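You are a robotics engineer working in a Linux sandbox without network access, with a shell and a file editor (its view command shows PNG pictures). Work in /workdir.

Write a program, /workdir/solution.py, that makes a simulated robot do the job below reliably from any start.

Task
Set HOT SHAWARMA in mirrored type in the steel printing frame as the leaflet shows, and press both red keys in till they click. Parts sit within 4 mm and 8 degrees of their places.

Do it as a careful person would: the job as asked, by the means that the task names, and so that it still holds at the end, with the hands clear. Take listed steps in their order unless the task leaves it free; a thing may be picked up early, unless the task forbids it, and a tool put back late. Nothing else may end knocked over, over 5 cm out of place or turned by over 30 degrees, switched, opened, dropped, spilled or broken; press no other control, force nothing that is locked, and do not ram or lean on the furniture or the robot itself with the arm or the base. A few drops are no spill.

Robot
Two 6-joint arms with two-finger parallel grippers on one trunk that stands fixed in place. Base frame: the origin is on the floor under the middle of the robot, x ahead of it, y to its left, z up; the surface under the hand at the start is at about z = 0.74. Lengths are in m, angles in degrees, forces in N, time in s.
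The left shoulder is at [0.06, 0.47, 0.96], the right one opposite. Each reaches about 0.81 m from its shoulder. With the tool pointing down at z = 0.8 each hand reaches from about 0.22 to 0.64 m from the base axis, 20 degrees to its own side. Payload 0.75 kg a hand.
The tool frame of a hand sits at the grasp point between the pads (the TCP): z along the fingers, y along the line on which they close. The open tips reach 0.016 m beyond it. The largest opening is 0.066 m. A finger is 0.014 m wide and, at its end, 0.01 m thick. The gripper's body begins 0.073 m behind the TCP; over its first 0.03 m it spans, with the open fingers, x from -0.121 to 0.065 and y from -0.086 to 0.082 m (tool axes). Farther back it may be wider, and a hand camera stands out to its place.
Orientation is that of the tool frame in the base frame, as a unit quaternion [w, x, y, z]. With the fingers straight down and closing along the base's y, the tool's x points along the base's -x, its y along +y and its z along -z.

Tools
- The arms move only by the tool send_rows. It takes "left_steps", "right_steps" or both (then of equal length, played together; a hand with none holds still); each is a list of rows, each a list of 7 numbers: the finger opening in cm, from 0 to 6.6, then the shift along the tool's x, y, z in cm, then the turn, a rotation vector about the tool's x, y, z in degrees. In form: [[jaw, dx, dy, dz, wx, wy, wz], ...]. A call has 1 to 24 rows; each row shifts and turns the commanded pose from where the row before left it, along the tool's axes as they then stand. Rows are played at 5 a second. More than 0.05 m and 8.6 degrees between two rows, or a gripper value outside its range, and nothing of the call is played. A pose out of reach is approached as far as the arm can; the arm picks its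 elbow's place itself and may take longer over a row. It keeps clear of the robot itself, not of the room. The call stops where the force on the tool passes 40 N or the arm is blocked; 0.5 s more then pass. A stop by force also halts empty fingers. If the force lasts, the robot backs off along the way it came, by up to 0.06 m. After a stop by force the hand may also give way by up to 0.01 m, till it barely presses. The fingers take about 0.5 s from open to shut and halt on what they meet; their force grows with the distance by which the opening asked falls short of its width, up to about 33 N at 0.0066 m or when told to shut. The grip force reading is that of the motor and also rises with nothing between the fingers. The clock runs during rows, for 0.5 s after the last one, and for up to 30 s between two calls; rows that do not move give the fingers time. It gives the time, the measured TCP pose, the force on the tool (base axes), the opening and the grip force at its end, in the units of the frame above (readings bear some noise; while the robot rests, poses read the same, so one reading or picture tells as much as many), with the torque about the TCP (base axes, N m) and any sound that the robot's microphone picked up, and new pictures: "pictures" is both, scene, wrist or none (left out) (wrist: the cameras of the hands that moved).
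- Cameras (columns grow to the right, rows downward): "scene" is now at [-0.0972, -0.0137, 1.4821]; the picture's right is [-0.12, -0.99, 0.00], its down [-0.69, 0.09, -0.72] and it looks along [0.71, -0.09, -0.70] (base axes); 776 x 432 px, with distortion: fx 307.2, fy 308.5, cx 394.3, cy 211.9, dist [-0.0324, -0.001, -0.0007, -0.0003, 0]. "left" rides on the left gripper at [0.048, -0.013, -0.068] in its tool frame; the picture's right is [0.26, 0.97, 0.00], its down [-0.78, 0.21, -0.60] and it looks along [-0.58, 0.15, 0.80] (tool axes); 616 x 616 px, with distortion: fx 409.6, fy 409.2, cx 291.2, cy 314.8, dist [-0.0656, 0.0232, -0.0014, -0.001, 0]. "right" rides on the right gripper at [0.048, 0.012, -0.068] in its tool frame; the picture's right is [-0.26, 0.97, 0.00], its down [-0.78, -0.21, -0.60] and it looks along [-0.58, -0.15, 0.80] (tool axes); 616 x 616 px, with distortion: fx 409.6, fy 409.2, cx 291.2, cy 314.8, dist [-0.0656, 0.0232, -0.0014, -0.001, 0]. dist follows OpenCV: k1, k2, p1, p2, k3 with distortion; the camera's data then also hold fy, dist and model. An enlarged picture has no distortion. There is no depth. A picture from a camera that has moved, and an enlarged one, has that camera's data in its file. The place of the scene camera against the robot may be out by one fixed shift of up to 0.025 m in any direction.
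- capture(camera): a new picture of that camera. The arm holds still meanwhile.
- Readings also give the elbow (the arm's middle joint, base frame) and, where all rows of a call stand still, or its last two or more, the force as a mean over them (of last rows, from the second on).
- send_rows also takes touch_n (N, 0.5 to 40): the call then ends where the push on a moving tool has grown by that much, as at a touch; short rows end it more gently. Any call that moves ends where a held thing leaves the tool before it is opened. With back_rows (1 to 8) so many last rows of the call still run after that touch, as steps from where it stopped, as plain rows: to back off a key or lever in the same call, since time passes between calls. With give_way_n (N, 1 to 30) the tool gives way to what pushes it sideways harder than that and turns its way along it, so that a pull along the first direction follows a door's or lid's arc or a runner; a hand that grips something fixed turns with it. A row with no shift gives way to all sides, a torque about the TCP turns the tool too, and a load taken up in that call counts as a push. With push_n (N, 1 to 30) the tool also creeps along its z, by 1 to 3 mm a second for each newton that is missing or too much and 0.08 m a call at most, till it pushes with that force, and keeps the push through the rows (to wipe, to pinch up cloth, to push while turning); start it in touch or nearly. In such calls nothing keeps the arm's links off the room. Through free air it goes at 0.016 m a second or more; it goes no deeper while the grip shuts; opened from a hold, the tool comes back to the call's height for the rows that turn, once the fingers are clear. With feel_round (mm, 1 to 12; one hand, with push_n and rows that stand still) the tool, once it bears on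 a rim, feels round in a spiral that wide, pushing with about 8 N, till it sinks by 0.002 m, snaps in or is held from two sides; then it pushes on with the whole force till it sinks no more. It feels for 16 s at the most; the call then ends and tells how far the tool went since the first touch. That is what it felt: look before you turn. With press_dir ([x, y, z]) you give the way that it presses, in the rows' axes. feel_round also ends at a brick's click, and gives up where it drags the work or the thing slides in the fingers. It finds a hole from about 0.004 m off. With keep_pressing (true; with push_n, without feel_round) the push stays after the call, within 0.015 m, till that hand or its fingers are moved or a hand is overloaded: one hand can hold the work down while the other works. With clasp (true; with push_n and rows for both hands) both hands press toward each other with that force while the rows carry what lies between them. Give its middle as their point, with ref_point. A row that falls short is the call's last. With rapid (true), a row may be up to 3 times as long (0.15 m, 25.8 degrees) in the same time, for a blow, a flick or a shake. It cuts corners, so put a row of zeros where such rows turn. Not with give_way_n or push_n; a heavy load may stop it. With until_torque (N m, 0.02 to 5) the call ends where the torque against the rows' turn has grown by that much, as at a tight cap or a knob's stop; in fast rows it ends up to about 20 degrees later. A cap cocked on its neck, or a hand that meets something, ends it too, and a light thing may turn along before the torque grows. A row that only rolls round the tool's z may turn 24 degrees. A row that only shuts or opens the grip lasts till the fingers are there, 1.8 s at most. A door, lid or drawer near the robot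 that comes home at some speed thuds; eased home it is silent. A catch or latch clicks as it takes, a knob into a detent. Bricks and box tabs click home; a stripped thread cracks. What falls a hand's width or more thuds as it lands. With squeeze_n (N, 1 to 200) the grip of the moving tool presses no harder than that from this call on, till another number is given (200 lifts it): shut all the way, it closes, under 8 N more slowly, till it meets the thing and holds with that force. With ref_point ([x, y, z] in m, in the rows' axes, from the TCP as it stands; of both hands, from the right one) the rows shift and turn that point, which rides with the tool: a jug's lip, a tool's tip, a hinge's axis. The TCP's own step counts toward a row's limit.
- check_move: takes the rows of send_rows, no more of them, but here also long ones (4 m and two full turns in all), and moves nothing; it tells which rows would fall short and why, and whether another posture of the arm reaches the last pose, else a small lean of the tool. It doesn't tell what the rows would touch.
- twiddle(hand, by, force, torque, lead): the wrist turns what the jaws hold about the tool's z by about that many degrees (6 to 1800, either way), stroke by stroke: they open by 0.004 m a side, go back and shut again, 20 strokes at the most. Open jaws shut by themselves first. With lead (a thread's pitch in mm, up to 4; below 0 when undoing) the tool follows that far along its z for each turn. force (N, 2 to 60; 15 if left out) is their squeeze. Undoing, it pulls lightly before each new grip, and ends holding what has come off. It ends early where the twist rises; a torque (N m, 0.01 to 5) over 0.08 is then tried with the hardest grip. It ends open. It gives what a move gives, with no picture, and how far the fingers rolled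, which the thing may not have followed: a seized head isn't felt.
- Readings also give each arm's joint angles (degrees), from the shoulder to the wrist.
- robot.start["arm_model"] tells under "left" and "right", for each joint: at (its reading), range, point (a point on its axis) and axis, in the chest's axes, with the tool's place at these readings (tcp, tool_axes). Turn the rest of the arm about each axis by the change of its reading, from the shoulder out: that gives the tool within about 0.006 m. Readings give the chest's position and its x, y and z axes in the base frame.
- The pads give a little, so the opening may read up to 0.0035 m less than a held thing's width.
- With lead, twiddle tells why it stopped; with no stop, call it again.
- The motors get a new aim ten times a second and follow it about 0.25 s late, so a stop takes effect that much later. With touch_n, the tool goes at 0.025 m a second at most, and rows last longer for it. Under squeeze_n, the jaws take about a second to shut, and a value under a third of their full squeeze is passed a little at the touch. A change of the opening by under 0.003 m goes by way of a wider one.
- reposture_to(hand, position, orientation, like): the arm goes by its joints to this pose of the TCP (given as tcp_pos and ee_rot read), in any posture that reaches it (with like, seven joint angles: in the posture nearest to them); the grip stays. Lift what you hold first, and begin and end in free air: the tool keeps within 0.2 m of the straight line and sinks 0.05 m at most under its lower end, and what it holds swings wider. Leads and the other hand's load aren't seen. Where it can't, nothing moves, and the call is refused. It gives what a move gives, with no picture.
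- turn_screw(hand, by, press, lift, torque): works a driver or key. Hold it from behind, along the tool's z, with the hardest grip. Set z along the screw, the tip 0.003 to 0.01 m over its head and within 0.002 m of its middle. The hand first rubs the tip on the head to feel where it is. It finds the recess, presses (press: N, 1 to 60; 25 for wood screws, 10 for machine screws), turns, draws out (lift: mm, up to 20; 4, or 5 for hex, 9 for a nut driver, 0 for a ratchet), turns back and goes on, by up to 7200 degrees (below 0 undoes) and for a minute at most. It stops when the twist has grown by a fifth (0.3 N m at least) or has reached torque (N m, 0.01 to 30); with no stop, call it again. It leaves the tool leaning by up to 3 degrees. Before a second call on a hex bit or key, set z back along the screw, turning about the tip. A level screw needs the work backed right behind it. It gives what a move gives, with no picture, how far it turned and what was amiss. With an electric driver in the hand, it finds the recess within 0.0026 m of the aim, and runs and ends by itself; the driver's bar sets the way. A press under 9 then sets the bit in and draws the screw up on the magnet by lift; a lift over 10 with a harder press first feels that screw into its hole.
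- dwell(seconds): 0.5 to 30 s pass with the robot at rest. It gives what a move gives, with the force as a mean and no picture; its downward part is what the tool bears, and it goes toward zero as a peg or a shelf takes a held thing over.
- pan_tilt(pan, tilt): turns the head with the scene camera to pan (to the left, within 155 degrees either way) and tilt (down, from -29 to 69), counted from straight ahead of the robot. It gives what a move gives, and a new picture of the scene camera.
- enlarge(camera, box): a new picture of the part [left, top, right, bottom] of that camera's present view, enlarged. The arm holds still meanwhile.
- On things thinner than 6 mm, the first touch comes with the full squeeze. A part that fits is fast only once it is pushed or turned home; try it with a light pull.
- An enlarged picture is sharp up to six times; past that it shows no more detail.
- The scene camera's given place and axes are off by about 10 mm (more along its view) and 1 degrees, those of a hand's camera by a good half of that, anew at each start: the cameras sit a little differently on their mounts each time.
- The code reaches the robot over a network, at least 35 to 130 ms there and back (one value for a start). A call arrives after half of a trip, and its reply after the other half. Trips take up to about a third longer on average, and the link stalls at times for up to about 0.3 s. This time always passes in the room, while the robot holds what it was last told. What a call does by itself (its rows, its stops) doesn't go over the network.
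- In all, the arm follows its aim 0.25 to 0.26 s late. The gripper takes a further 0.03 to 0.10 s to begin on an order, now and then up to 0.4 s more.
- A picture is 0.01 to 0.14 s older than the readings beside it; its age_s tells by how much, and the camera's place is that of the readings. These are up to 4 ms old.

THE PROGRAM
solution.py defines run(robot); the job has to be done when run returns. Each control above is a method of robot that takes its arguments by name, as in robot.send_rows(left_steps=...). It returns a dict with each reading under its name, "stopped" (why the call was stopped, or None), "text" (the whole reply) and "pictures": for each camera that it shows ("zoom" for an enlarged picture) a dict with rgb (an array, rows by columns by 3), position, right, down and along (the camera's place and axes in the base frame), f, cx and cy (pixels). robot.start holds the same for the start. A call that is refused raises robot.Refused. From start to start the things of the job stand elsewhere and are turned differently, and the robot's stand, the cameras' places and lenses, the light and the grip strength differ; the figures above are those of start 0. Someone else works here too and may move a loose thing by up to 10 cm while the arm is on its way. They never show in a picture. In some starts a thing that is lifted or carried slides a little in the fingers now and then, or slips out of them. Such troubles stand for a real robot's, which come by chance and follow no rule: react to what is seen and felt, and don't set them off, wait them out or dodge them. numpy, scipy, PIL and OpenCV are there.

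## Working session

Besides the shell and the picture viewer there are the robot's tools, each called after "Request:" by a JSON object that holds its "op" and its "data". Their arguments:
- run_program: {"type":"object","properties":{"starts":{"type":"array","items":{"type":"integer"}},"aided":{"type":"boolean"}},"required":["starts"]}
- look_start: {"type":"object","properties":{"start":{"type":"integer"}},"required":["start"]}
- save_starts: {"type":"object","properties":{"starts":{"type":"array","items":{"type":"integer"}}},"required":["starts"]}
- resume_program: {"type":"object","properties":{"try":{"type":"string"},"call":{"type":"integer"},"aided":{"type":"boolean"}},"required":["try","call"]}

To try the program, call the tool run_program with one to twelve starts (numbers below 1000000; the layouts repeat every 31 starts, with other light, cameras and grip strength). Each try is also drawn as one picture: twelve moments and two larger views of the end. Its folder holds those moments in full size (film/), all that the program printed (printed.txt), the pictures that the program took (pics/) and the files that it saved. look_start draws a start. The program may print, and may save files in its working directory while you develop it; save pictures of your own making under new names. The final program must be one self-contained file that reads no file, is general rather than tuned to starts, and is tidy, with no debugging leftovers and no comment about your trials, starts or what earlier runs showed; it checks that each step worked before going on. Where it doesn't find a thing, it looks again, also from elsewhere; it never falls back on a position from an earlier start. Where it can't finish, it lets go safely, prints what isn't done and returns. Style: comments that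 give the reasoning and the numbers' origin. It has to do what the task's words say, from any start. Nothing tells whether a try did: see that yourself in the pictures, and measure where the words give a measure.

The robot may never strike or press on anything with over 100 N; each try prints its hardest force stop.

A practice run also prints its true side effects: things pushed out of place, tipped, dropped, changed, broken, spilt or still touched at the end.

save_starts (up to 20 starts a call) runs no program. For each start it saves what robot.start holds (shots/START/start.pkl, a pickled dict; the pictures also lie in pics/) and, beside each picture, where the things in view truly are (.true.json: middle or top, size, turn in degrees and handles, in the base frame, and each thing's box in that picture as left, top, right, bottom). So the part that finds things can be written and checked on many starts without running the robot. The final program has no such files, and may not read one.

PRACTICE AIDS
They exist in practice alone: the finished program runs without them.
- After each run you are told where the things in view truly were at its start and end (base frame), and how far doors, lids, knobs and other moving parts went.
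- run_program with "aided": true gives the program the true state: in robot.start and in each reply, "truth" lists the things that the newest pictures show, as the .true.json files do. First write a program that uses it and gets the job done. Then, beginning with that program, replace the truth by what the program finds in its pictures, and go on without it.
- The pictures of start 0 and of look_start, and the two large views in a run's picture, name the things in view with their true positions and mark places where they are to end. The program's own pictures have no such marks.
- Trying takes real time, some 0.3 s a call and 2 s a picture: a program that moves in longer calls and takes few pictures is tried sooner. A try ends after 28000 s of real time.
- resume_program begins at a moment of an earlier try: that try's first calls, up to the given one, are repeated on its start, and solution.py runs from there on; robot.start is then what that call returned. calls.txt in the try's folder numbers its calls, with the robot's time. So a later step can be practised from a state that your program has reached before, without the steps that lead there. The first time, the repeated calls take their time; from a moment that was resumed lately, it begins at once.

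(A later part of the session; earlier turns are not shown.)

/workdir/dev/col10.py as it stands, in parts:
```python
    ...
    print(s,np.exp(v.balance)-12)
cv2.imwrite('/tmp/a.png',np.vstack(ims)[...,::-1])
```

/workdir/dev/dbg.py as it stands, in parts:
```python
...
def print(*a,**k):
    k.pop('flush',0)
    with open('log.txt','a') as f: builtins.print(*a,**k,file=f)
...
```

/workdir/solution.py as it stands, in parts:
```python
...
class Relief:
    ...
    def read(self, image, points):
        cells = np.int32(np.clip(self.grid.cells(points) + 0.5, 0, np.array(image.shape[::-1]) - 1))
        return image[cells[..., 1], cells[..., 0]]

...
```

Request:
{"op": "run_program", "data": {"starts": [2000,2001,2002,2003,2004,2005,2006,2007,2008,2009]}}

```text
start 2000: the program ran to its end; ended at 722 s after 498 calls; force stops 0; side effects: none; picture: runs/048_start2000/film.png
truly, at the start (base frame, m): steel printing frame middle [0.279, -0.033, 0.749], turned -84.0 degrees; yellow spacing bar middle [0.356, -0.216, 0.746], turned -20.0 degrees; spit picture block middle [0.517, 0.179, 0.752], turned 128.0 degrees; letter h block middle [0.39, -0.141, 0.752], turned 74.0 degrees; letter o block middle [0.429, -0.093, 0.752], turned -74.0 degrees; letter t block middle [0.407, 0.066, 0.752], turned 101.0 degrees; spit picture block middle [0.578, 0.091, 0.752], turned -162.0 degrees; letter s block middle [0.64, 0.035, 0.752], turned -66.0 degrees; letter h block middle [0.353, 0.132, 0.752], turned 138.0 degrees; letter a block middle [0.301, 0.177, 0.752], turned -118.0 degrees; letter w block middle [0.606, -0.201, 0.752], turned -179.0 degrees; letter a block middle [0.553, -0.229, 0.752], turned 145.0 degrees; letter r block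 middle [0.448, -0.289, 0.752], turned -87.0 degrees; letter m block middle [0.38, -0.017, 0.752], turned 121.0 degrees; letter a block middle [0.54, -0.056, 0.752], turned 137.0 degrees; red locking key middle [0.504, 0.073, 0.75], turned 177.0 degrees
truly, at the end (base frame, m): steel printing frame middle [0.279, -0.033, 0.749], turned -84.0 degrees; yellow spacing bar middle [0.28, -0.033, 0.752], turned -84.0 degrees; spit picture block middle [0.309, -0.091, 0.758], turned 96.0 degrees; letter h block middle [0.306, -0.055, 0.758], turned 96.0 degrees; letter o block middle [0.304, -0.037, 0.758], turned 96.0 degrees; letter t block middle [0.302, -0.02, 0.758], turned -84.0 degrees; spit picture block middle [0.298, 0.015, 0.758], turned -84.0 degrees; letter s block middle [0.265, -0.116, 0.758], turned -84.0 degrees; letter h block middle [0.263, -0.099, 0.758], turned 96.0 degrees; letter a block middle [0.256, -0.033, 0.758], turned -84.0 degrees; letter w block middle [0.258, -0.057, 0.758], turned -84.0 degrees; letter a block middle [0.261, -0.08, 0.758], turned -84.0 degrees; letter r block middle [0.254, -0.015, 0.758], turned -84.0 degrees; letter m block middle [0.252, 0.005, 0.758], turned -84.0 degrees; letter a block middle [0.25, 0.027, 0.758], turned -84.0 degrees; red locking key middle [0.294, 0.051, 0.756], turned 96.0 degrees
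The forme is set and both keys have clicked.

start 2001: the program ran to its end; ended at 712 s after 497 calls; force stops 0; side effects: none; picture: runs/048_start2001/film.png
truly, at the start (base frame, m): steel printing frame middle [0.281, -0.137, 0.749], turned -94.0 degrees; yellow spacing bar middle [0.313, -0.296, 0.746], turned 5.0 degrees; spit picture block middle [0.505, -0.122, 0.752], turned -137.0 degrees; letter h block middle [0.527, -0.325, 0.752], turned -56.0 degrees; letter o block middle [0.443, -0.364, 0.752], turned -82.0 degrees; letter t block middle [0.478, -0.305, 0.752], turned -81.0 degrees; spit picture block middle [0.505, 0.002, 0.752], turned 127.0 degrees; letter s block middle [0.44, -0.138, 0.752], turned 2.0 degrees; letter h block middle [0.394, 0.012, 0.752], turned 34.0 degrees; letter a block middle [0.625, -0.207, 0.752], turned 71.0 degrees; letter w block middle [0.565, -0.202, 0.752], turned -150.0 degrees; letter a block middle [0.592, -0.482, 0.752], turned 167.0 degrees; letter r block middle [0.403, -0.065, 0.752], turned 49.0 degrees; letter m block middle [0.61, 0.016, 0.752], turned 162.0 degrees; letter a block middle [0.59, 0.111, 0.752], turned -81.0 degrees; red locking key middle [0.267, 0.034, 0.75], turned 58.0 degrees
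truly, at the end (base frame, m): steel printing frame middle [0.281, -0.137, 0.749], turned -94.0 degrees; yellow spacing bar middle [0.282, -0.138, 0.752], turned -94.0 degrees; spit picture block middle [0.3, -0.2, 0.758], turned 86.0 degrees; letter h block middle [0.303, -0.164, 0.758], turned 86.0 degrees; letter o block middle [0.304, -0.145, 0.758], turned 86.0 degrees; letter t block middle [0.306, -0.128, 0.758], turned -94.0 degrees; spit picture block middle [0.308, -0.093, 0.758], turned -94.0 degrees; letter s block middle [0.252, -0.216, 0.758], turned 86.0 degrees; letter h block middle [0.253, -0.199, 0.758], turned 86.0 degrees; letter a block middle [0.258, -0.134, 0.758], turned -94.0 degrees; letter w block middle [0.257, -0.157, 0.758], turned -94.0 degrees; letter a block middle [0.254, -0.18, 0.758], turned -94.0 degrees; letter r block middle [0.26, -0.115, 0.758], turned -94.0 degrees; letter m block middle [0.261, -0.095, 0.758], turned -94.0 degrees; letter a block middle [0.263, -0.073, 0.758], turned -94.0 degrees; red locking key middle [0.311, -0.058, 0.756], turned 86.0 degrees
Trouble: the fingers do not get down beside the bar
Trouble: the key does not stand as it seemed to
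The forme is set and both keys have clicked.

start 2002: the program ran to its end; ended at 716 s after 514 calls; force stops 0; side effects: none; picture: runs/048_start2002/film.png
truly, at the start (base frame, m): steel printing frame middle [0.302, -0.109, 0.749], turned -86.0 degrees; yellow spacing bar middle [0.33, -0.347, 0.746], turned -15.0 degrees; spit picture block middle [0.464, -0.332, 0.752], turned 74.0 degrees; letter h block middle [0.539, 0.069, 0.752], turned 70.0 degrees; letter o block middle [0.478, -0.016, 0.752], turned -71.0 degrees; letter t block middle [0.26, -0.272, 0.752], turned 102.0 degrees; spit picture block middle [0.499, -0.107, 0.752], turned -113.0 degrees; letter s block middle [0.387, -0.248, 0.752], turned 143.0 degrees; letter h block middle [0.455, 0.07, 0.752], turned -18.0 degrees; letter a block middle [0.397, -0.165, 0.752], turned 113.0 degrees; letter w block middle [0.427, -0.107, 0.752], turned 93.0 degrees; letter a block middle [0.602, -0.114, 0.752], turned 13.0 degrees; letter r block middle [0.555, -0.141, 0.752], turned 167.0 degrees; letter m block middle [0.395, -0.016, 0.752], turned 6.0 degrees; letter a block middle [0.243, 0.037, 0.752], turned 12.0 degrees; red locking key middle [0.332, 0.119, 0.75], turned 104.0 degrees
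truly, at the end (base frame, m): steel printing frame middle [0.303, -0.112, 0.749], turned -87.0 degrees; yellow spacing bar middle [0.303, -0.112, 0.752], turned 93.0 degrees; spit picture block middle [0.33, -0.171, 0.758], turned 93.0 degrees; letter h block middle [0.283, -0.177, 0.758], turned 93.0 degrees; letter o block middle [0.327, -0.116, 0.758], turned -87.0 degrees; letter t block middle [0.325, -0.099, 0.758], turned -87.0 degrees; spit picture block middle [0.323, -0.064, 0.758], turned -87.0 degrees; letter s block middle [0.284, -0.194, 0.758], turned -87.0 degrees; letter h block middle [0.328, -0.135, 0.758], turned -87.0 degrees; letter a block middle [0.279, -0.111, 0.758], turned -87.0 degrees; letter w block middle [0.281, -0.135, 0.758], turned -87.0 degrees; letter a block middle [0.275, -0.05, 0.758], turned -87.0 degrees; letter r block middle [0.278, -0.093, 0.758], turned -87.0 degrees; letter m block middle [0.276, -0.072, 0.758], turned -87.0 degrees; letter a block middle [0.282, -0.158, 0.758], turned -87.0 degrees; red locking key middle [0.321, -0.029, 0.756], turned -87.0 degrees
Trouble: the fingers do not get down beside the A
The forme is set and both keys have clicked.

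start 2003: the program ran to its end; ended at 691 s after 489 calls; force stops 0; side effects: none; picture: runs/048_start2003/film.png
truly, at the start (base frame, m): steel printing frame middle [0.303, -0.053, 0.749], turned -93.0 degrees; yellow spacing bar middle [0.395, -0.132, 0.746], turned -90.0 degrees; spit picture block middle [0.512, 0.041, 0.752], turned -64.0 degrees; letter h block middle [0.328, -0.274, 0.752], turned -137.0 degrees; letter o block middle [0.535, -0.287, 0.752], turned -43.0 degrees; letter t block middle [0.527, -0.051, 0.752], turned 45.0 degrees; spit picture block middle [0.434, 0.07, 0.752], turned -132.0 degrees; letter s block middle [0.634, -0.255, 0.752], turned -5.0 degrees; letter h block middle [0.338, 0.172, 0.752], turned -154.0 degrees; letter a block middle [0.47, -0.059, 0.752], turned 17.0 degrees; letter w block middle [0.462, -0.23, 0.752], turned -104.0 degrees; letter a block middle [0.336, -0.194, 0.752], turned -173.0 degrees; letter r block middle [0.502, 0.168, 0.752], turned 151.0 degrees; letter m block middle [0.533, -0.142, 0.752], turned -36.0 degrees; letter a block middle [0.299, 0.104, 0.752], turned 35.0 degrees; red locking key middle [0.267, -0.208, 0.75], turned -35.0 degrees
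truly, at the end (base frame, m): steel printing frame middle [0.303, -0.054, 0.749], turned -93.0 degrees; yellow spacing bar middle [0.304, -0.054, 0.752], turned -93.0 degrees; spit picture block middle [0.329, -0.009, 0.758], turned -93.0 degrees; letter h block middle [0.326, -0.08, 0.758], turned -93.0 degrees; letter o block middle [0.327, -0.061, 0.758], turned 87.0 degrees; letter t block middle [0.328, -0.044, 0.758], turned -93.0 degrees; spit picture block middle [0.324, -0.116, 0.758], turned 87.0 degrees; letter s block middle [0.275, -0.133, 0.758], turned 87.0 degrees; letter h block middle [0.277, -0.116, 0.758], turned 87.0 degrees; letter a block middle [0.278, -0.097, 0.758], turned -93.0 degrees; letter w block middle [0.279, -0.074, 0.758], turned -93.0 degrees; letter a block middle [0.284, 0.01, 0.758], turned -93.0 degrees; letter r block middle [0.282, -0.032, 0.758], turned -93.0 degrees; letter m block middle [0.283, -0.012, 0.758], turned -93.0 degrees; letter a block middle [0.281, -0.051, 0.758], turned -93.0 degrees; red locking key middle [0.331, 0.027, 0.756], turned 87.0 degrees
Trouble: the spit does not stand as it seemed to
The forme is set and both keys have clicked.

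start 2004: the program ran to its end; ended at 839 s after 562 calls; force stops 0; side effects: none; picture: runs/048_start2004/film.png
truly, at the start (base frame, m): steel printing frame middle [0.322, 0.058, 0.749], turned -89.0 degrees; yellow spacing bar middle [0.44, -0.02, 0.746], turned 97.0 degrees; spit picture block middle [0.397, 0.23, 0.752], turned -112.0 degrees; letter h block middle [0.544, -0.071, 0.752], turned 101.0 degrees; letter o block middle [0.455, 0.162, 0.752], turned -64.0 degrees; letter t block middle [0.365, -0.119, 0.752], turned 33.0 degrees; spit picture block middle [0.653, 0.154, 0.752], turned 73.0 degrees; letter s block middle [0.54, -0.149, 0.752], turned 21.0 degrees; letter h block middle [0.289, 0.324, 0.752], turned -27.0 degrees; letter a block middle [0.571, 0.235, 0.752], turned -178.0 degrees; letter w block middle [0.501, 0.044, 0.752], turned -148.0 degrees; letter a block middle [0.614, -0.141, 0.752], turned 121.0 degrees; letter r block middle [0.612, 0.268, 0.752], turned -4.0 degrees; letter m block middle [0.568, 0.172, 0.752], turned -120.0 degrees; letter a block middle [0.63, 0.34, 0.752], turned -91.0 degrees; red locking key middle [0.519, 0.174, 0.75], turned -150.0 degrees
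truly, at the end (base frame, m): steel printing frame middle [0.323, 0.058, 0.749], turned -89.0 degrees; yellow spacing bar middle [0.323, 0.057, 0.752], turned 91.0 degrees; spit picture block middle [0.348, -0.003, 0.758], turned 91.0 degrees; letter h block middle [0.347, 0.033, 0.758], turned 91.0 degrees; letter o block middle [0.346, 0.052, 0.758], turned -89.0 degrees; letter t block middle [0.346, 0.069, 0.758], turned -89.0 degrees; spit picture block middle [0.345, 0.104, 0.758], turned -89.0 degrees; letter s block middle [0.301, -0.024, 0.758], turned 91.0 degrees; letter h block middle [0.301, -0.007, 0.758], turned 91.0 degrees; letter a block middle [0.301, 0.012, 0.758], turned -89.0 degrees; letter w block middle [0.3, 0.036, 0.758], turned -89.0 degrees; letter a block middle [0.298, 0.12, 0.758], turned -89.0 degrees; letter r block middle [0.299, 0.078, 0.758], turned -89.0 degrees; letter m block middle [0.298, 0.098, 0.758], turned -89.0 degrees; letter a block middle [0.299, 0.059, 0.758], turned -89.0 degrees; red locking key middle [0.298, 0.139, 0.756], turned 90.0 degrees
Trouble: the pictures of the left hand do not agree
The forme is set and both keys have clicked.

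start 2005: the program ran to its end; ended at 751 s after 540 calls; force stops 0; side effects: none; picture: runs/048_start2005/film.png
truly, at the start (base frame, m): steel printing frame middle [0.287, 0.057, 0.749], turned -101.0 degrees; yellow spacing bar middle [0.353, -0.103, 0.746], turned 0.0 degrees; spit picture block middle [0.647, -0.186, 0.752], turned -116.0 degrees; letter h block middle [0.512, -0.155, 0.752], turned -86.0 degrees; letter o block middle [0.392, -0.024, 0.752], turned 62.0 degrees; letter t block middle [0.467, 0.169, 0.752], turned -73.0 degrees; spit picture block middle [0.542, 0.154, 0.752], turned -5.0 degrees; letter s block middle [0.573, 0.064, 0.752], turned 120.0 degrees; letter h block middle [0.4, 0.104, 0.752], turned -86.0 degrees; letter a block middle [0.559, -0.179, 0.752], turned -169.0 degrees; letter w block middle [0.342, -0.173, 0.752], turned 47.0 degrees; letter a block middle [0.463, -0.146, 0.752], turned 136.0 degrees; letter r block middle [0.613, 0.123, 0.752], turned 0.0 degrees; letter m block middle [0.332, 0.207, 0.752], turned -25.0 degrees; letter a block middle [0.326, 0.272, 0.752], turned 128.0 degrees; red locking key middle [0.43, 0.279, 0.75], turned 130.0 degrees
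truly, at the end (base frame, m): steel printing frame middle [0.287, 0.057, 0.749], turned -101.0 degrees; yellow spacing bar middle [0.287, 0.057, 0.752], turned 79.0 degrees; spit picture block middle [0.319, 0.098, 0.758], turned -101.0 degrees; letter h block middle [0.252, -0.001, 0.758], turned 79.0 degrees; letter o block middle [0.309, 0.047, 0.758], turned 79.0 degrees; letter t block middle [0.312, 0.063, 0.758], turned -101.0 degrees; spit picture block middle [0.298, -0.008, 0.758], turned 79.0 degrees; letter s block middle [0.249, -0.018, 0.758], turned 79.0 degrees; letter h block middle [0.305, 0.028, 0.758], turned -101.0 degrees; letter a block middle [0.276, 0.123, 0.758], turned -101.0 degrees; letter w block middle [0.26, 0.041, 0.758], turned -101.0 degrees; letter a block middle [0.255, 0.018, 0.758], turned -101.0 degrees; letter r block middle [0.268, 0.082, 0.758], turned -101.0 degrees; letter m block middle [0.272, 0.102, 0.758], turned -101.0 degrees; letter a block middle [0.265, 0.064, 0.758], turned -101.0 degrees; red locking key middle [0.326, 0.133, 0.756], turned 79.0 degrees
Trouble: the A does not stand as it seemed to
Trouble: the fingers do not get down beside the R
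The forme is set and both keys have clicked.

start 2006: the program ran to its end; ended at 757 s after 536 calls; force stops 0; side effects: none; picture: runs/048_start2006/film.png
truly, at the start (base frame, m): steel printing frame middle [0.295, -0.043, 0.749], turned -88.0 degrees; yellow spacing bar middle [0.432, -0.21, 0.746], turned 89.0 degrees; spit picture block middle [0.599, -0.043, 0.752], turned -73.0 degrees; letter h block middle [0.534, 0.07, 0.752], turned 76.0 degrees; letter o block middle [0.571, 0.246, 0.752], turned -57.0 degrees; letter t block middle [0.518, 0.008, 0.752], turned -93.0 degrees; spit picture block middle [0.632, -0.119, 0.752], turned -98.0 degrees; letter s block middle [0.394, 0.046, 0.752], turned -34.0 degrees; letter h block middle [0.465, 0.135, 0.752], turned 121.0 degrees; letter a block middle [0.41, -0.056, 0.752], turned -21.0 degrees; letter w block middle [0.29, -0.246, 0.752], turned -163.0 degrees; letter a block middle [0.282, -0.182, 0.752], turned 76.0 degrees; letter r block middle [0.479, 0.075, 0.752], turned -153.0 degrees; letter m block middle [0.455, 0.195, 0.752], turned 113.0 degrees; letter a block middle [0.324, 0.143, 0.752], turned 20.0 degrees; red locking key middle [0.26, 0.124, 0.75], turned 122.0 degrees
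truly, at the end (base frame, m): steel printing frame middle [0.295, -0.044, 0.749], turned -88.0 degrees; yellow spacing bar middle [0.295, -0.044, 0.752], turned 92.0 degrees; spit picture block middle [0.317, 0.003, 0.758], turned -88.0 degrees; letter h block middle [0.273, -0.108, 0.758], turned 92.0 degrees; letter o block middle [0.319, -0.049, 0.758], turned -88.0 degrees; letter t block middle [0.318, -0.032, 0.758], turned -88.0 degrees; spit picture block middle [0.321, -0.104, 0.758], turned 92.0 degrees; letter s block middle [0.274, -0.125, 0.758], turned -88.0 degrees; letter h block middle [0.319, -0.067, 0.758], turned 92.0 degrees; letter a block middle [0.273, -0.089, 0.758], turned -88.0 degrees; letter w block middle [0.272, -0.066, 0.758], turned -88.0 degrees; letter a block middle [0.269, 0.018, 0.758], turned -88.0 degrees; letter r block middle [0.271, -0.024, 0.758], turned -88.0 degrees; letter m block middle [0.27, -0.004, 0.758], turned -88.0 degrees; letter a block middle [0.271, -0.042, 0.758], turned -88.0 degrees; red locking key middle [0.268, 0.037, 0.756], turned 93.0 degrees
Trouble: the spit did not come down flat
Trouble: the R does not stand as it seemed to
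The forme is set and both keys have clicked.

start 2007: the program ran to its end; ended at 818 s after 584 calls; force stops 0; side effects: none; picture: runs/048_start2007/film.png
truly, at the start (base frame, m): steel printing frame middle [0.328, -0.024, 0.749], turned -86.0 degrees; yellow spacing bar middle [0.385, -0.22, 0.746], turned 2.0 degrees; spit picture block middle [0.446, 0.203, 0.752], turned 142.0 degrees; letter h block middle [0.469, -0.041, 0.752], turned -125.0 degrees; letter o block middle [0.681, -0.116, 0.752], turned 163.0 degrees; letter t block middle [0.423, -0.088, 0.752], turned -105.0 degrees; spit picture block middle [0.516, 0.086, 0.752], turned 157.0 degrees; letter s block middle [0.617, 0.095, 0.752], turned -58.0 degrees; letter h block middle [0.612, -0.287, 0.752], turned 16.0 degrees; letter a block middle [0.566, -0.011, 0.752], turned 169.0 degrees; letter w block middle [0.383, -0.283, 0.752], turned -95.0 degrees; letter a block middle [0.552, -0.245, 0.752], turned 106.0 degrees; letter r block middle [0.477, -0.086, 0.752], turned -101.0 degrees; letter m block middle [0.638, 0.027, 0.752], turned 91.0 degrees; letter a block middle [0.432, 0.011, 0.752], turned 53.0 degrees; red locking key middle [0.379, 0.204, 0.75], turned 8.0 degrees
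truly, at the end (base frame, m): steel printing frame middle [0.328, -0.024, 0.749], turned -86.0 degrees; yellow spacing bar middle [0.328, -0.025, 0.752], turned 94.0 degrees; spit picture block middle [0.349, 0.023, 0.758], turned -86.0 degrees; letter h block middle [0.31, -0.09, 0.758], turned -86.0 degrees; letter o block middle [0.352, -0.029, 0.758], turned -86.0 degrees; letter t block middle [0.351, -0.012, 0.758], turned -86.0 degrees; spit picture block middle [0.356, -0.084, 0.758], turned 94.0 degrees; letter s block middle [0.311, -0.107, 0.758], turned -86.0 degrees; letter h block middle [0.353, -0.047, 0.758], turned 94.0 degrees; letter a block middle [0.301, 0.037, 0.758], turned -86.0 degrees; letter w block middle [0.306, -0.048, 0.758], turned -86.0 degrees; letter a block middle [0.308, -0.071, 0.758], turned -86.0 degrees; letter r block middle [0.303, -0.006, 0.758], turned -86.0 degrees; letter m block middle [0.302, 0.015, 0.758], turned -86.0 degrees; letter a block middle [0.305, -0.024, 0.758], turned -86.0 degrees; red locking key middle [0.346, 0.059, 0.756], turned -86.0 degrees
The forme is set and both keys have clicked.

start 2008: the program ran to its end; ended at 748 s after 549 calls; force stops 0; side effects: none; picture: runs/048_start2008/film.png
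truly, at the start (base frame, m): steel printing frame middle [0.293, -0.057, 0.749], turned -83.0 degrees; yellow spacing bar middle [0.397, -0.231, 0.746], turned -170.0 degrees; spit picture block middle [0.433, 0.006, 0.752], turned -140.0 degrees; letter h block middle [0.547, -0.082, 0.752], turned -124.0 degrees; letter o block middle [0.606, 0.16, 0.752], turned 155.0 degrees; letter t block middle [0.537, 0.054, 0.752], turned -170.0 degrees; spit picture block middle [0.404, -0.137, 0.752], turned 22.0 degrees; letter s block middle [0.393, -0.065, 0.752], turned -112.0 degrees; letter h block middle [0.347, 0.166, 0.752], turned -80.0 degrees; letter a block middle [0.362, 0.111, 0.752], turned 102.0 degrees; letter w block middle [0.562, -0.243, 0.752], turned -177.0 degrees; letter a block middle [0.415, -0.291, 0.752], turned -161.0 degrees; letter r block middle [0.623, -0.169, 0.752], turned -85.0 degrees; letter m block middle [0.539, -0.141, 0.752], turned 32.0 degrees; letter a block middle [0.483, 0.121, 0.752], turned -24.0 degrees; red locking key middle [0.429, 0.155, 0.75], turned -74.0 degrees
truly, at the end (base frame, m): steel printing frame middle [0.293, -0.057, 0.749], turned -83.0 degrees; yellow spacing bar middle [0.293, -0.058, 0.752], turned -83.0 degrees; spit picture block middle [0.311, -0.009, 0.758], turned -83.0 degrees; letter h block middle [0.277, -0.124, 0.758], turned -83.0 degrees; letter o block middle [0.317, -0.061, 0.758], turned 97.0 degrees; letter t block middle [0.315, -0.044, 0.758], turned -83.0 degrees; spit picture block middle [0.324, -0.116, 0.758], turned 97.0 degrees; letter s block middle [0.279, -0.14, 0.758], turned -83.0 degrees; letter h block middle [0.319, -0.079, 0.758], turned -83.0 degrees;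 letter a block middle [0.263, 0.003, 0.758], turned -83.0 degrees; letter w block middle [0.273, -0.081, 0.758], turned -83.0 degrees; letter a block middle [0.275, -0.105, 0.758], turned -83.0 degrees; letter r block middle [0.267, -0.04, 0.758], turned -83.0 degrees; letter m block middle [0.265, -0.019, 0.758], turned -83.0 degrees; letter a block middle [0.27, -0.058, 0.758], turned -83.0 degrees; red locking key middle [0.307, 0.027, 0.756], turned -83.0 degrees
Trouble: stopped in row 3 (right hand): the held thing left the tool; the commanded pose is now the measured one
Trouble: stopped in row 1 (right hand): the held thing left the tool; the commanded pose is now the measured one
Trouble: the A does not stand as it seemed to
The forme is set and both keys have clicked.

start 2009: the program ran to its end; ended at 882 s after 655 calls; force stops 0; side effects: none; picture: runs/048_start2009/film.png
truly, at the start (base frame, m): steel printing frame middle [0.275, 0.022, 0.749], turned -92.0 degrees; yellow spacing bar middle [0.311, -0.114, 0.746], turned -1.0 degrees; spit picture block middle [0.443, 0.133, 0.752], turned 116.0 degrees; letter h block middle [0.384, -0.188, 0.752], turned 148.0 degrees; letter o block middle [0.52, 0.191, 0.752], turned 72.0 degrees; letter t block middle [0.62, 0.015, 0.752], turned -41.0 degrees; spit picture block middle [0.597, 0.08, 0.752], turned 71.0 degrees; letter s block middle [0.53, 0.041, 0.752], turned 42.0 degrees; letter h block middle [0.478, 0.06, 0.752], turned -41.0 degrees; letter a block middle [0.42, 0.035, 0.752], turned 152.0 degrees; letter w block middle [0.567, 0.291, 0.752], turned -158.0 degrees; letter a block middle [0.378, -0.071, 0.752], turned -161.0 degrees; letter r block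 middle [0.477, -0.121, 0.752], turned 26.0 degrees; letter m block middle [0.433, 0.312, 0.752], turned 164.0 degrees; letter a block middle [0.246, 0.204, 0.752], turned 139.0 degrees; red locking key middle [0.303, 0.205, 0.75], turned -156.0 degrees
truly, at the end (base frame, m): steel printing frame middle [0.276, 0.022, 0.749], turned -92.0 degrees; yellow spacing bar middle [0.276, 0.021, 0.752], turned -92.0 degrees; spit picture block middle [0.297, -0.04, 0.758], turned 88.0 degrees; letter h block middle [0.299, -0.004, 0.758], turned 88.0 degrees; letter o block middle [0.299, 0.015, 0.758], turned -92.0 degrees; letter t block middle [0.299, 0.032, 0.758], turned -92.0 degrees; spit picture block middle [0.301, 0.067, 0.758], turned -92.0 degrees; letter s block middle [0.25, -0.059, 0.758], turned 88.0 degrees; letter h block middle [0.251, -0.042, 0.758], turned -92.0 degrees; letter a block middle [0.252, 0.024, 0.758], turned -92.0 degrees; letter w block middle [0.252, 0.001, 0.758], turned -92.0 degrees; letter a block middle [0.251, -0.023, 0.758], turned -92.0 degrees; letter r block middle [0.253, 0.043, 0.758], turned -92.0 degrees; letter m block middle [0.253, 0.063, 0.758], turned -92.0 degrees; letter a block middle [0.254, 0.085, 0.758], turned -92.0 degrees; red locking key middle [0.301, 0.103, 0.756], turned 88.0 degrees
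Trouble: stopped in row 3 (left hand): the held thing left the tool; the commanded pose is now the measured one
The forme is set and both keys have clicked.
```

```bash
cd /workdir && cat > dev/ends.py <<'E'
import glob,sys,cv2,numpy as np
ims=[]
for d in sorted(glob.glob(f'/workdir/runs/{sys.argv[1]}_*')):
    f=sorted(glob.glob(d+'/pics/*zoom.png'),key=lambda f:int(f.split('/')[-1].split('_')[0]))[-1]
    im=cv2.imread(f);h,w=im.shape[:2];im=im[int(.15*h):int(.85*h)]
    im=cv2.resize(im,(500,280),interpolation=cv2.INTER_AREA);cv2.putText(im,d.split('start')[-1],(3,20),0,.7,(255,255,0),2);ims.append(im)
while len(ims)%3: ims.append(0*ims[0])
cv2.imwrite('/tmp/a.png',np.vstack([np.hstack(ims[i:i+3]) for i in range(0,len(ims),3)]))
E
python3 dev/ends.py 048
```

```text
(no output)
```

View /tmp/a.png

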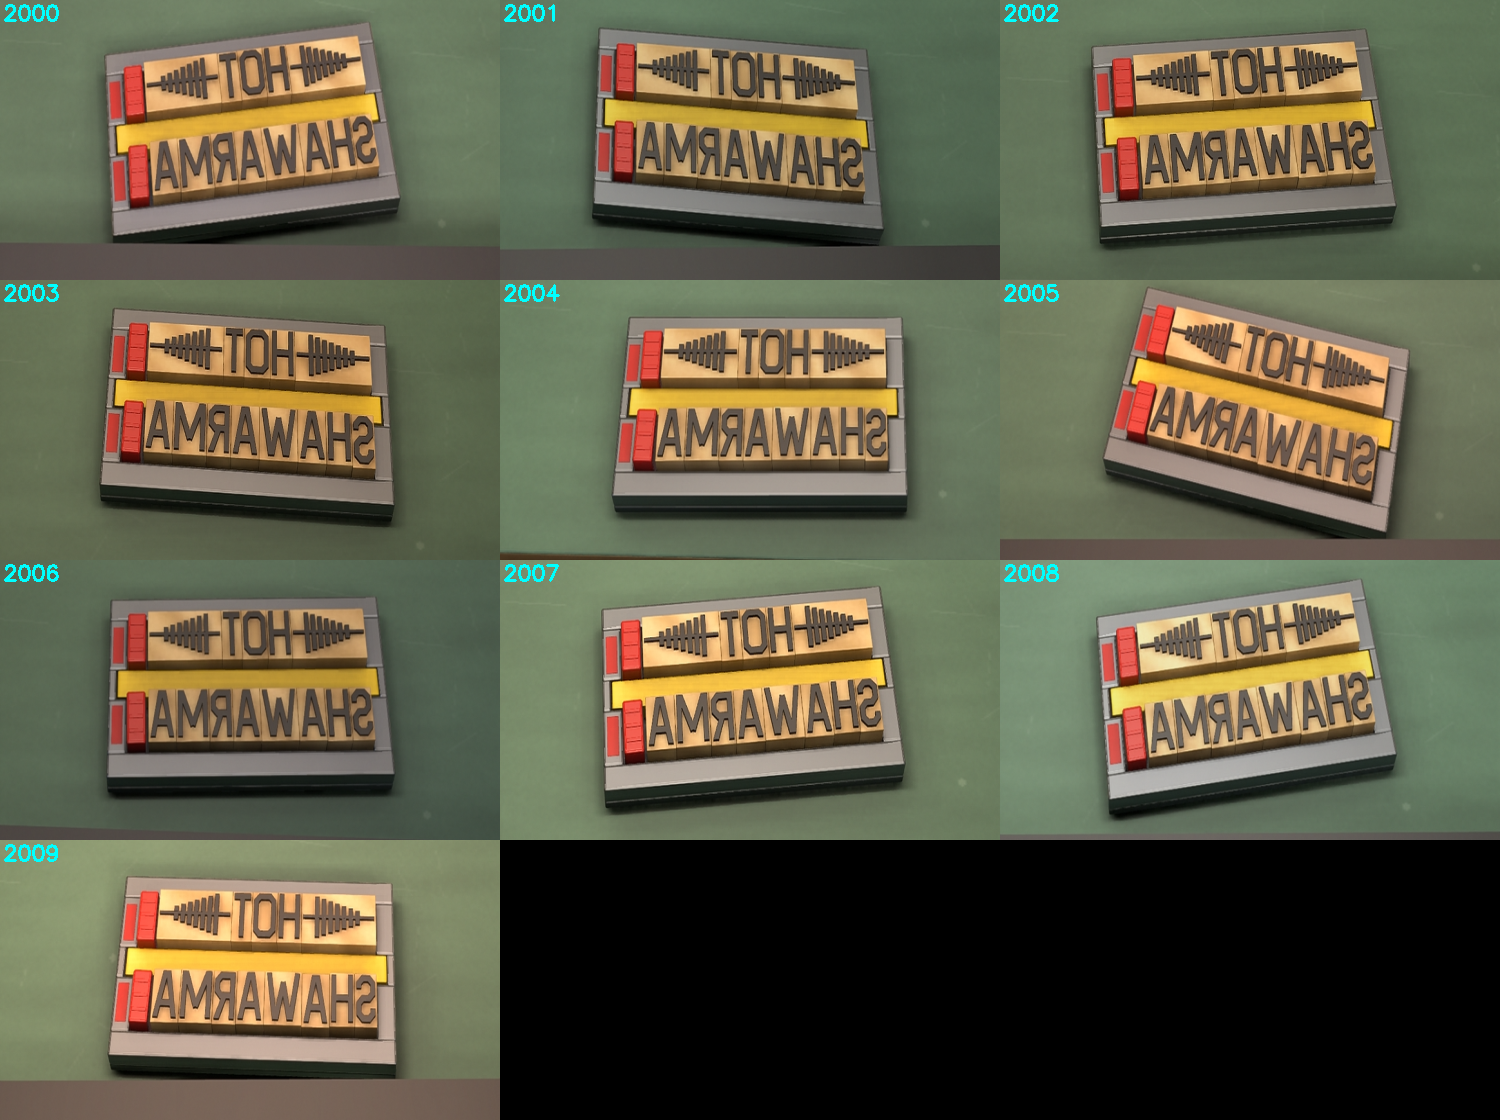

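```bash
cd /workdir && cat > dev/unused.py <<'E'
import ast,collections,re
src=open('/workdir/solution.py').read();t=ast.parse(src)
loads=collections.Counter(n.id for n in ast.walk(t) if isinstance(n,ast.Name) and isinstance(n.ctx,ast.Load))
attrs=collections.Counter(n.attr for n in ast.walk(t) if isinstance(n,ast.Attribute) and isinstance(n.ctx,ast.Load))
for n in ast.walk(t):
    if isinstance(n,(ast.FunctionDef,ast.ClassDef)) and not loads[n.name] and not attrs[n.name] and not n.name.startswith('__'): print('unused def',n.name)
    if isinstance(n,ast.Attribute) and isinstance(n.ctx,ast.Store) and not attrs[n.attr]: print('unused attr',n.attr,n.lineno)
    if isinstance(n,ast.FunctionDef):
        L={x.id for x in ast.walk(n) if isinstance(x,ast.Name) and isinstance(x.ctx,ast.Load)}
        S={x.id for x in ast.walk(n) if isinstance(x,ast.Name) and isinstance(x.ctx,ast.Store)}|{a.arg for a in n.args.args}
        for s in S-L-{'_','self'}: print('unused local',n.name,s)
for n in t.body:
    if isinstance(n,ast.Assign):
        for x in ast.walk(n):
            if isinstance(x,ast.Name) and isinstance(x.ctx,ast.Store) and not loads[x.id]: print('unused global',x.id)
    if isinstance(n,(ast.Import,ast.ImportFrom)):
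        for a in n.names:
            if not loads[a.asname or a.name]: print('unused import',a.name)
print([l for l in src.split('\n') if re.search(r'\bopen\(|truth|log\(.?"|pickle|imwrite|start \d|trial|earlier run|TODO',l)])
E
python3 dev/unused.py; grep -n "print(" solution.py; wc solution.py
```

```text
[]
1105:    def footprint(self, thing, margin):
1117:            self.solid[:, self.footprint(thing, 4 * MM)] = False
1643:        barred = self.space.tall | self.space.footprint(self.frame, -3 * MM)
1645:                and not barred[self.space.footprint(thing, 0)].any())
2150:            print("Trouble:", trouble)
2173:    print("Not done: " + ", ".join(left) if left else "The forme is set and both keys have clicked.")
  2173  15308 113337 solution.py
```

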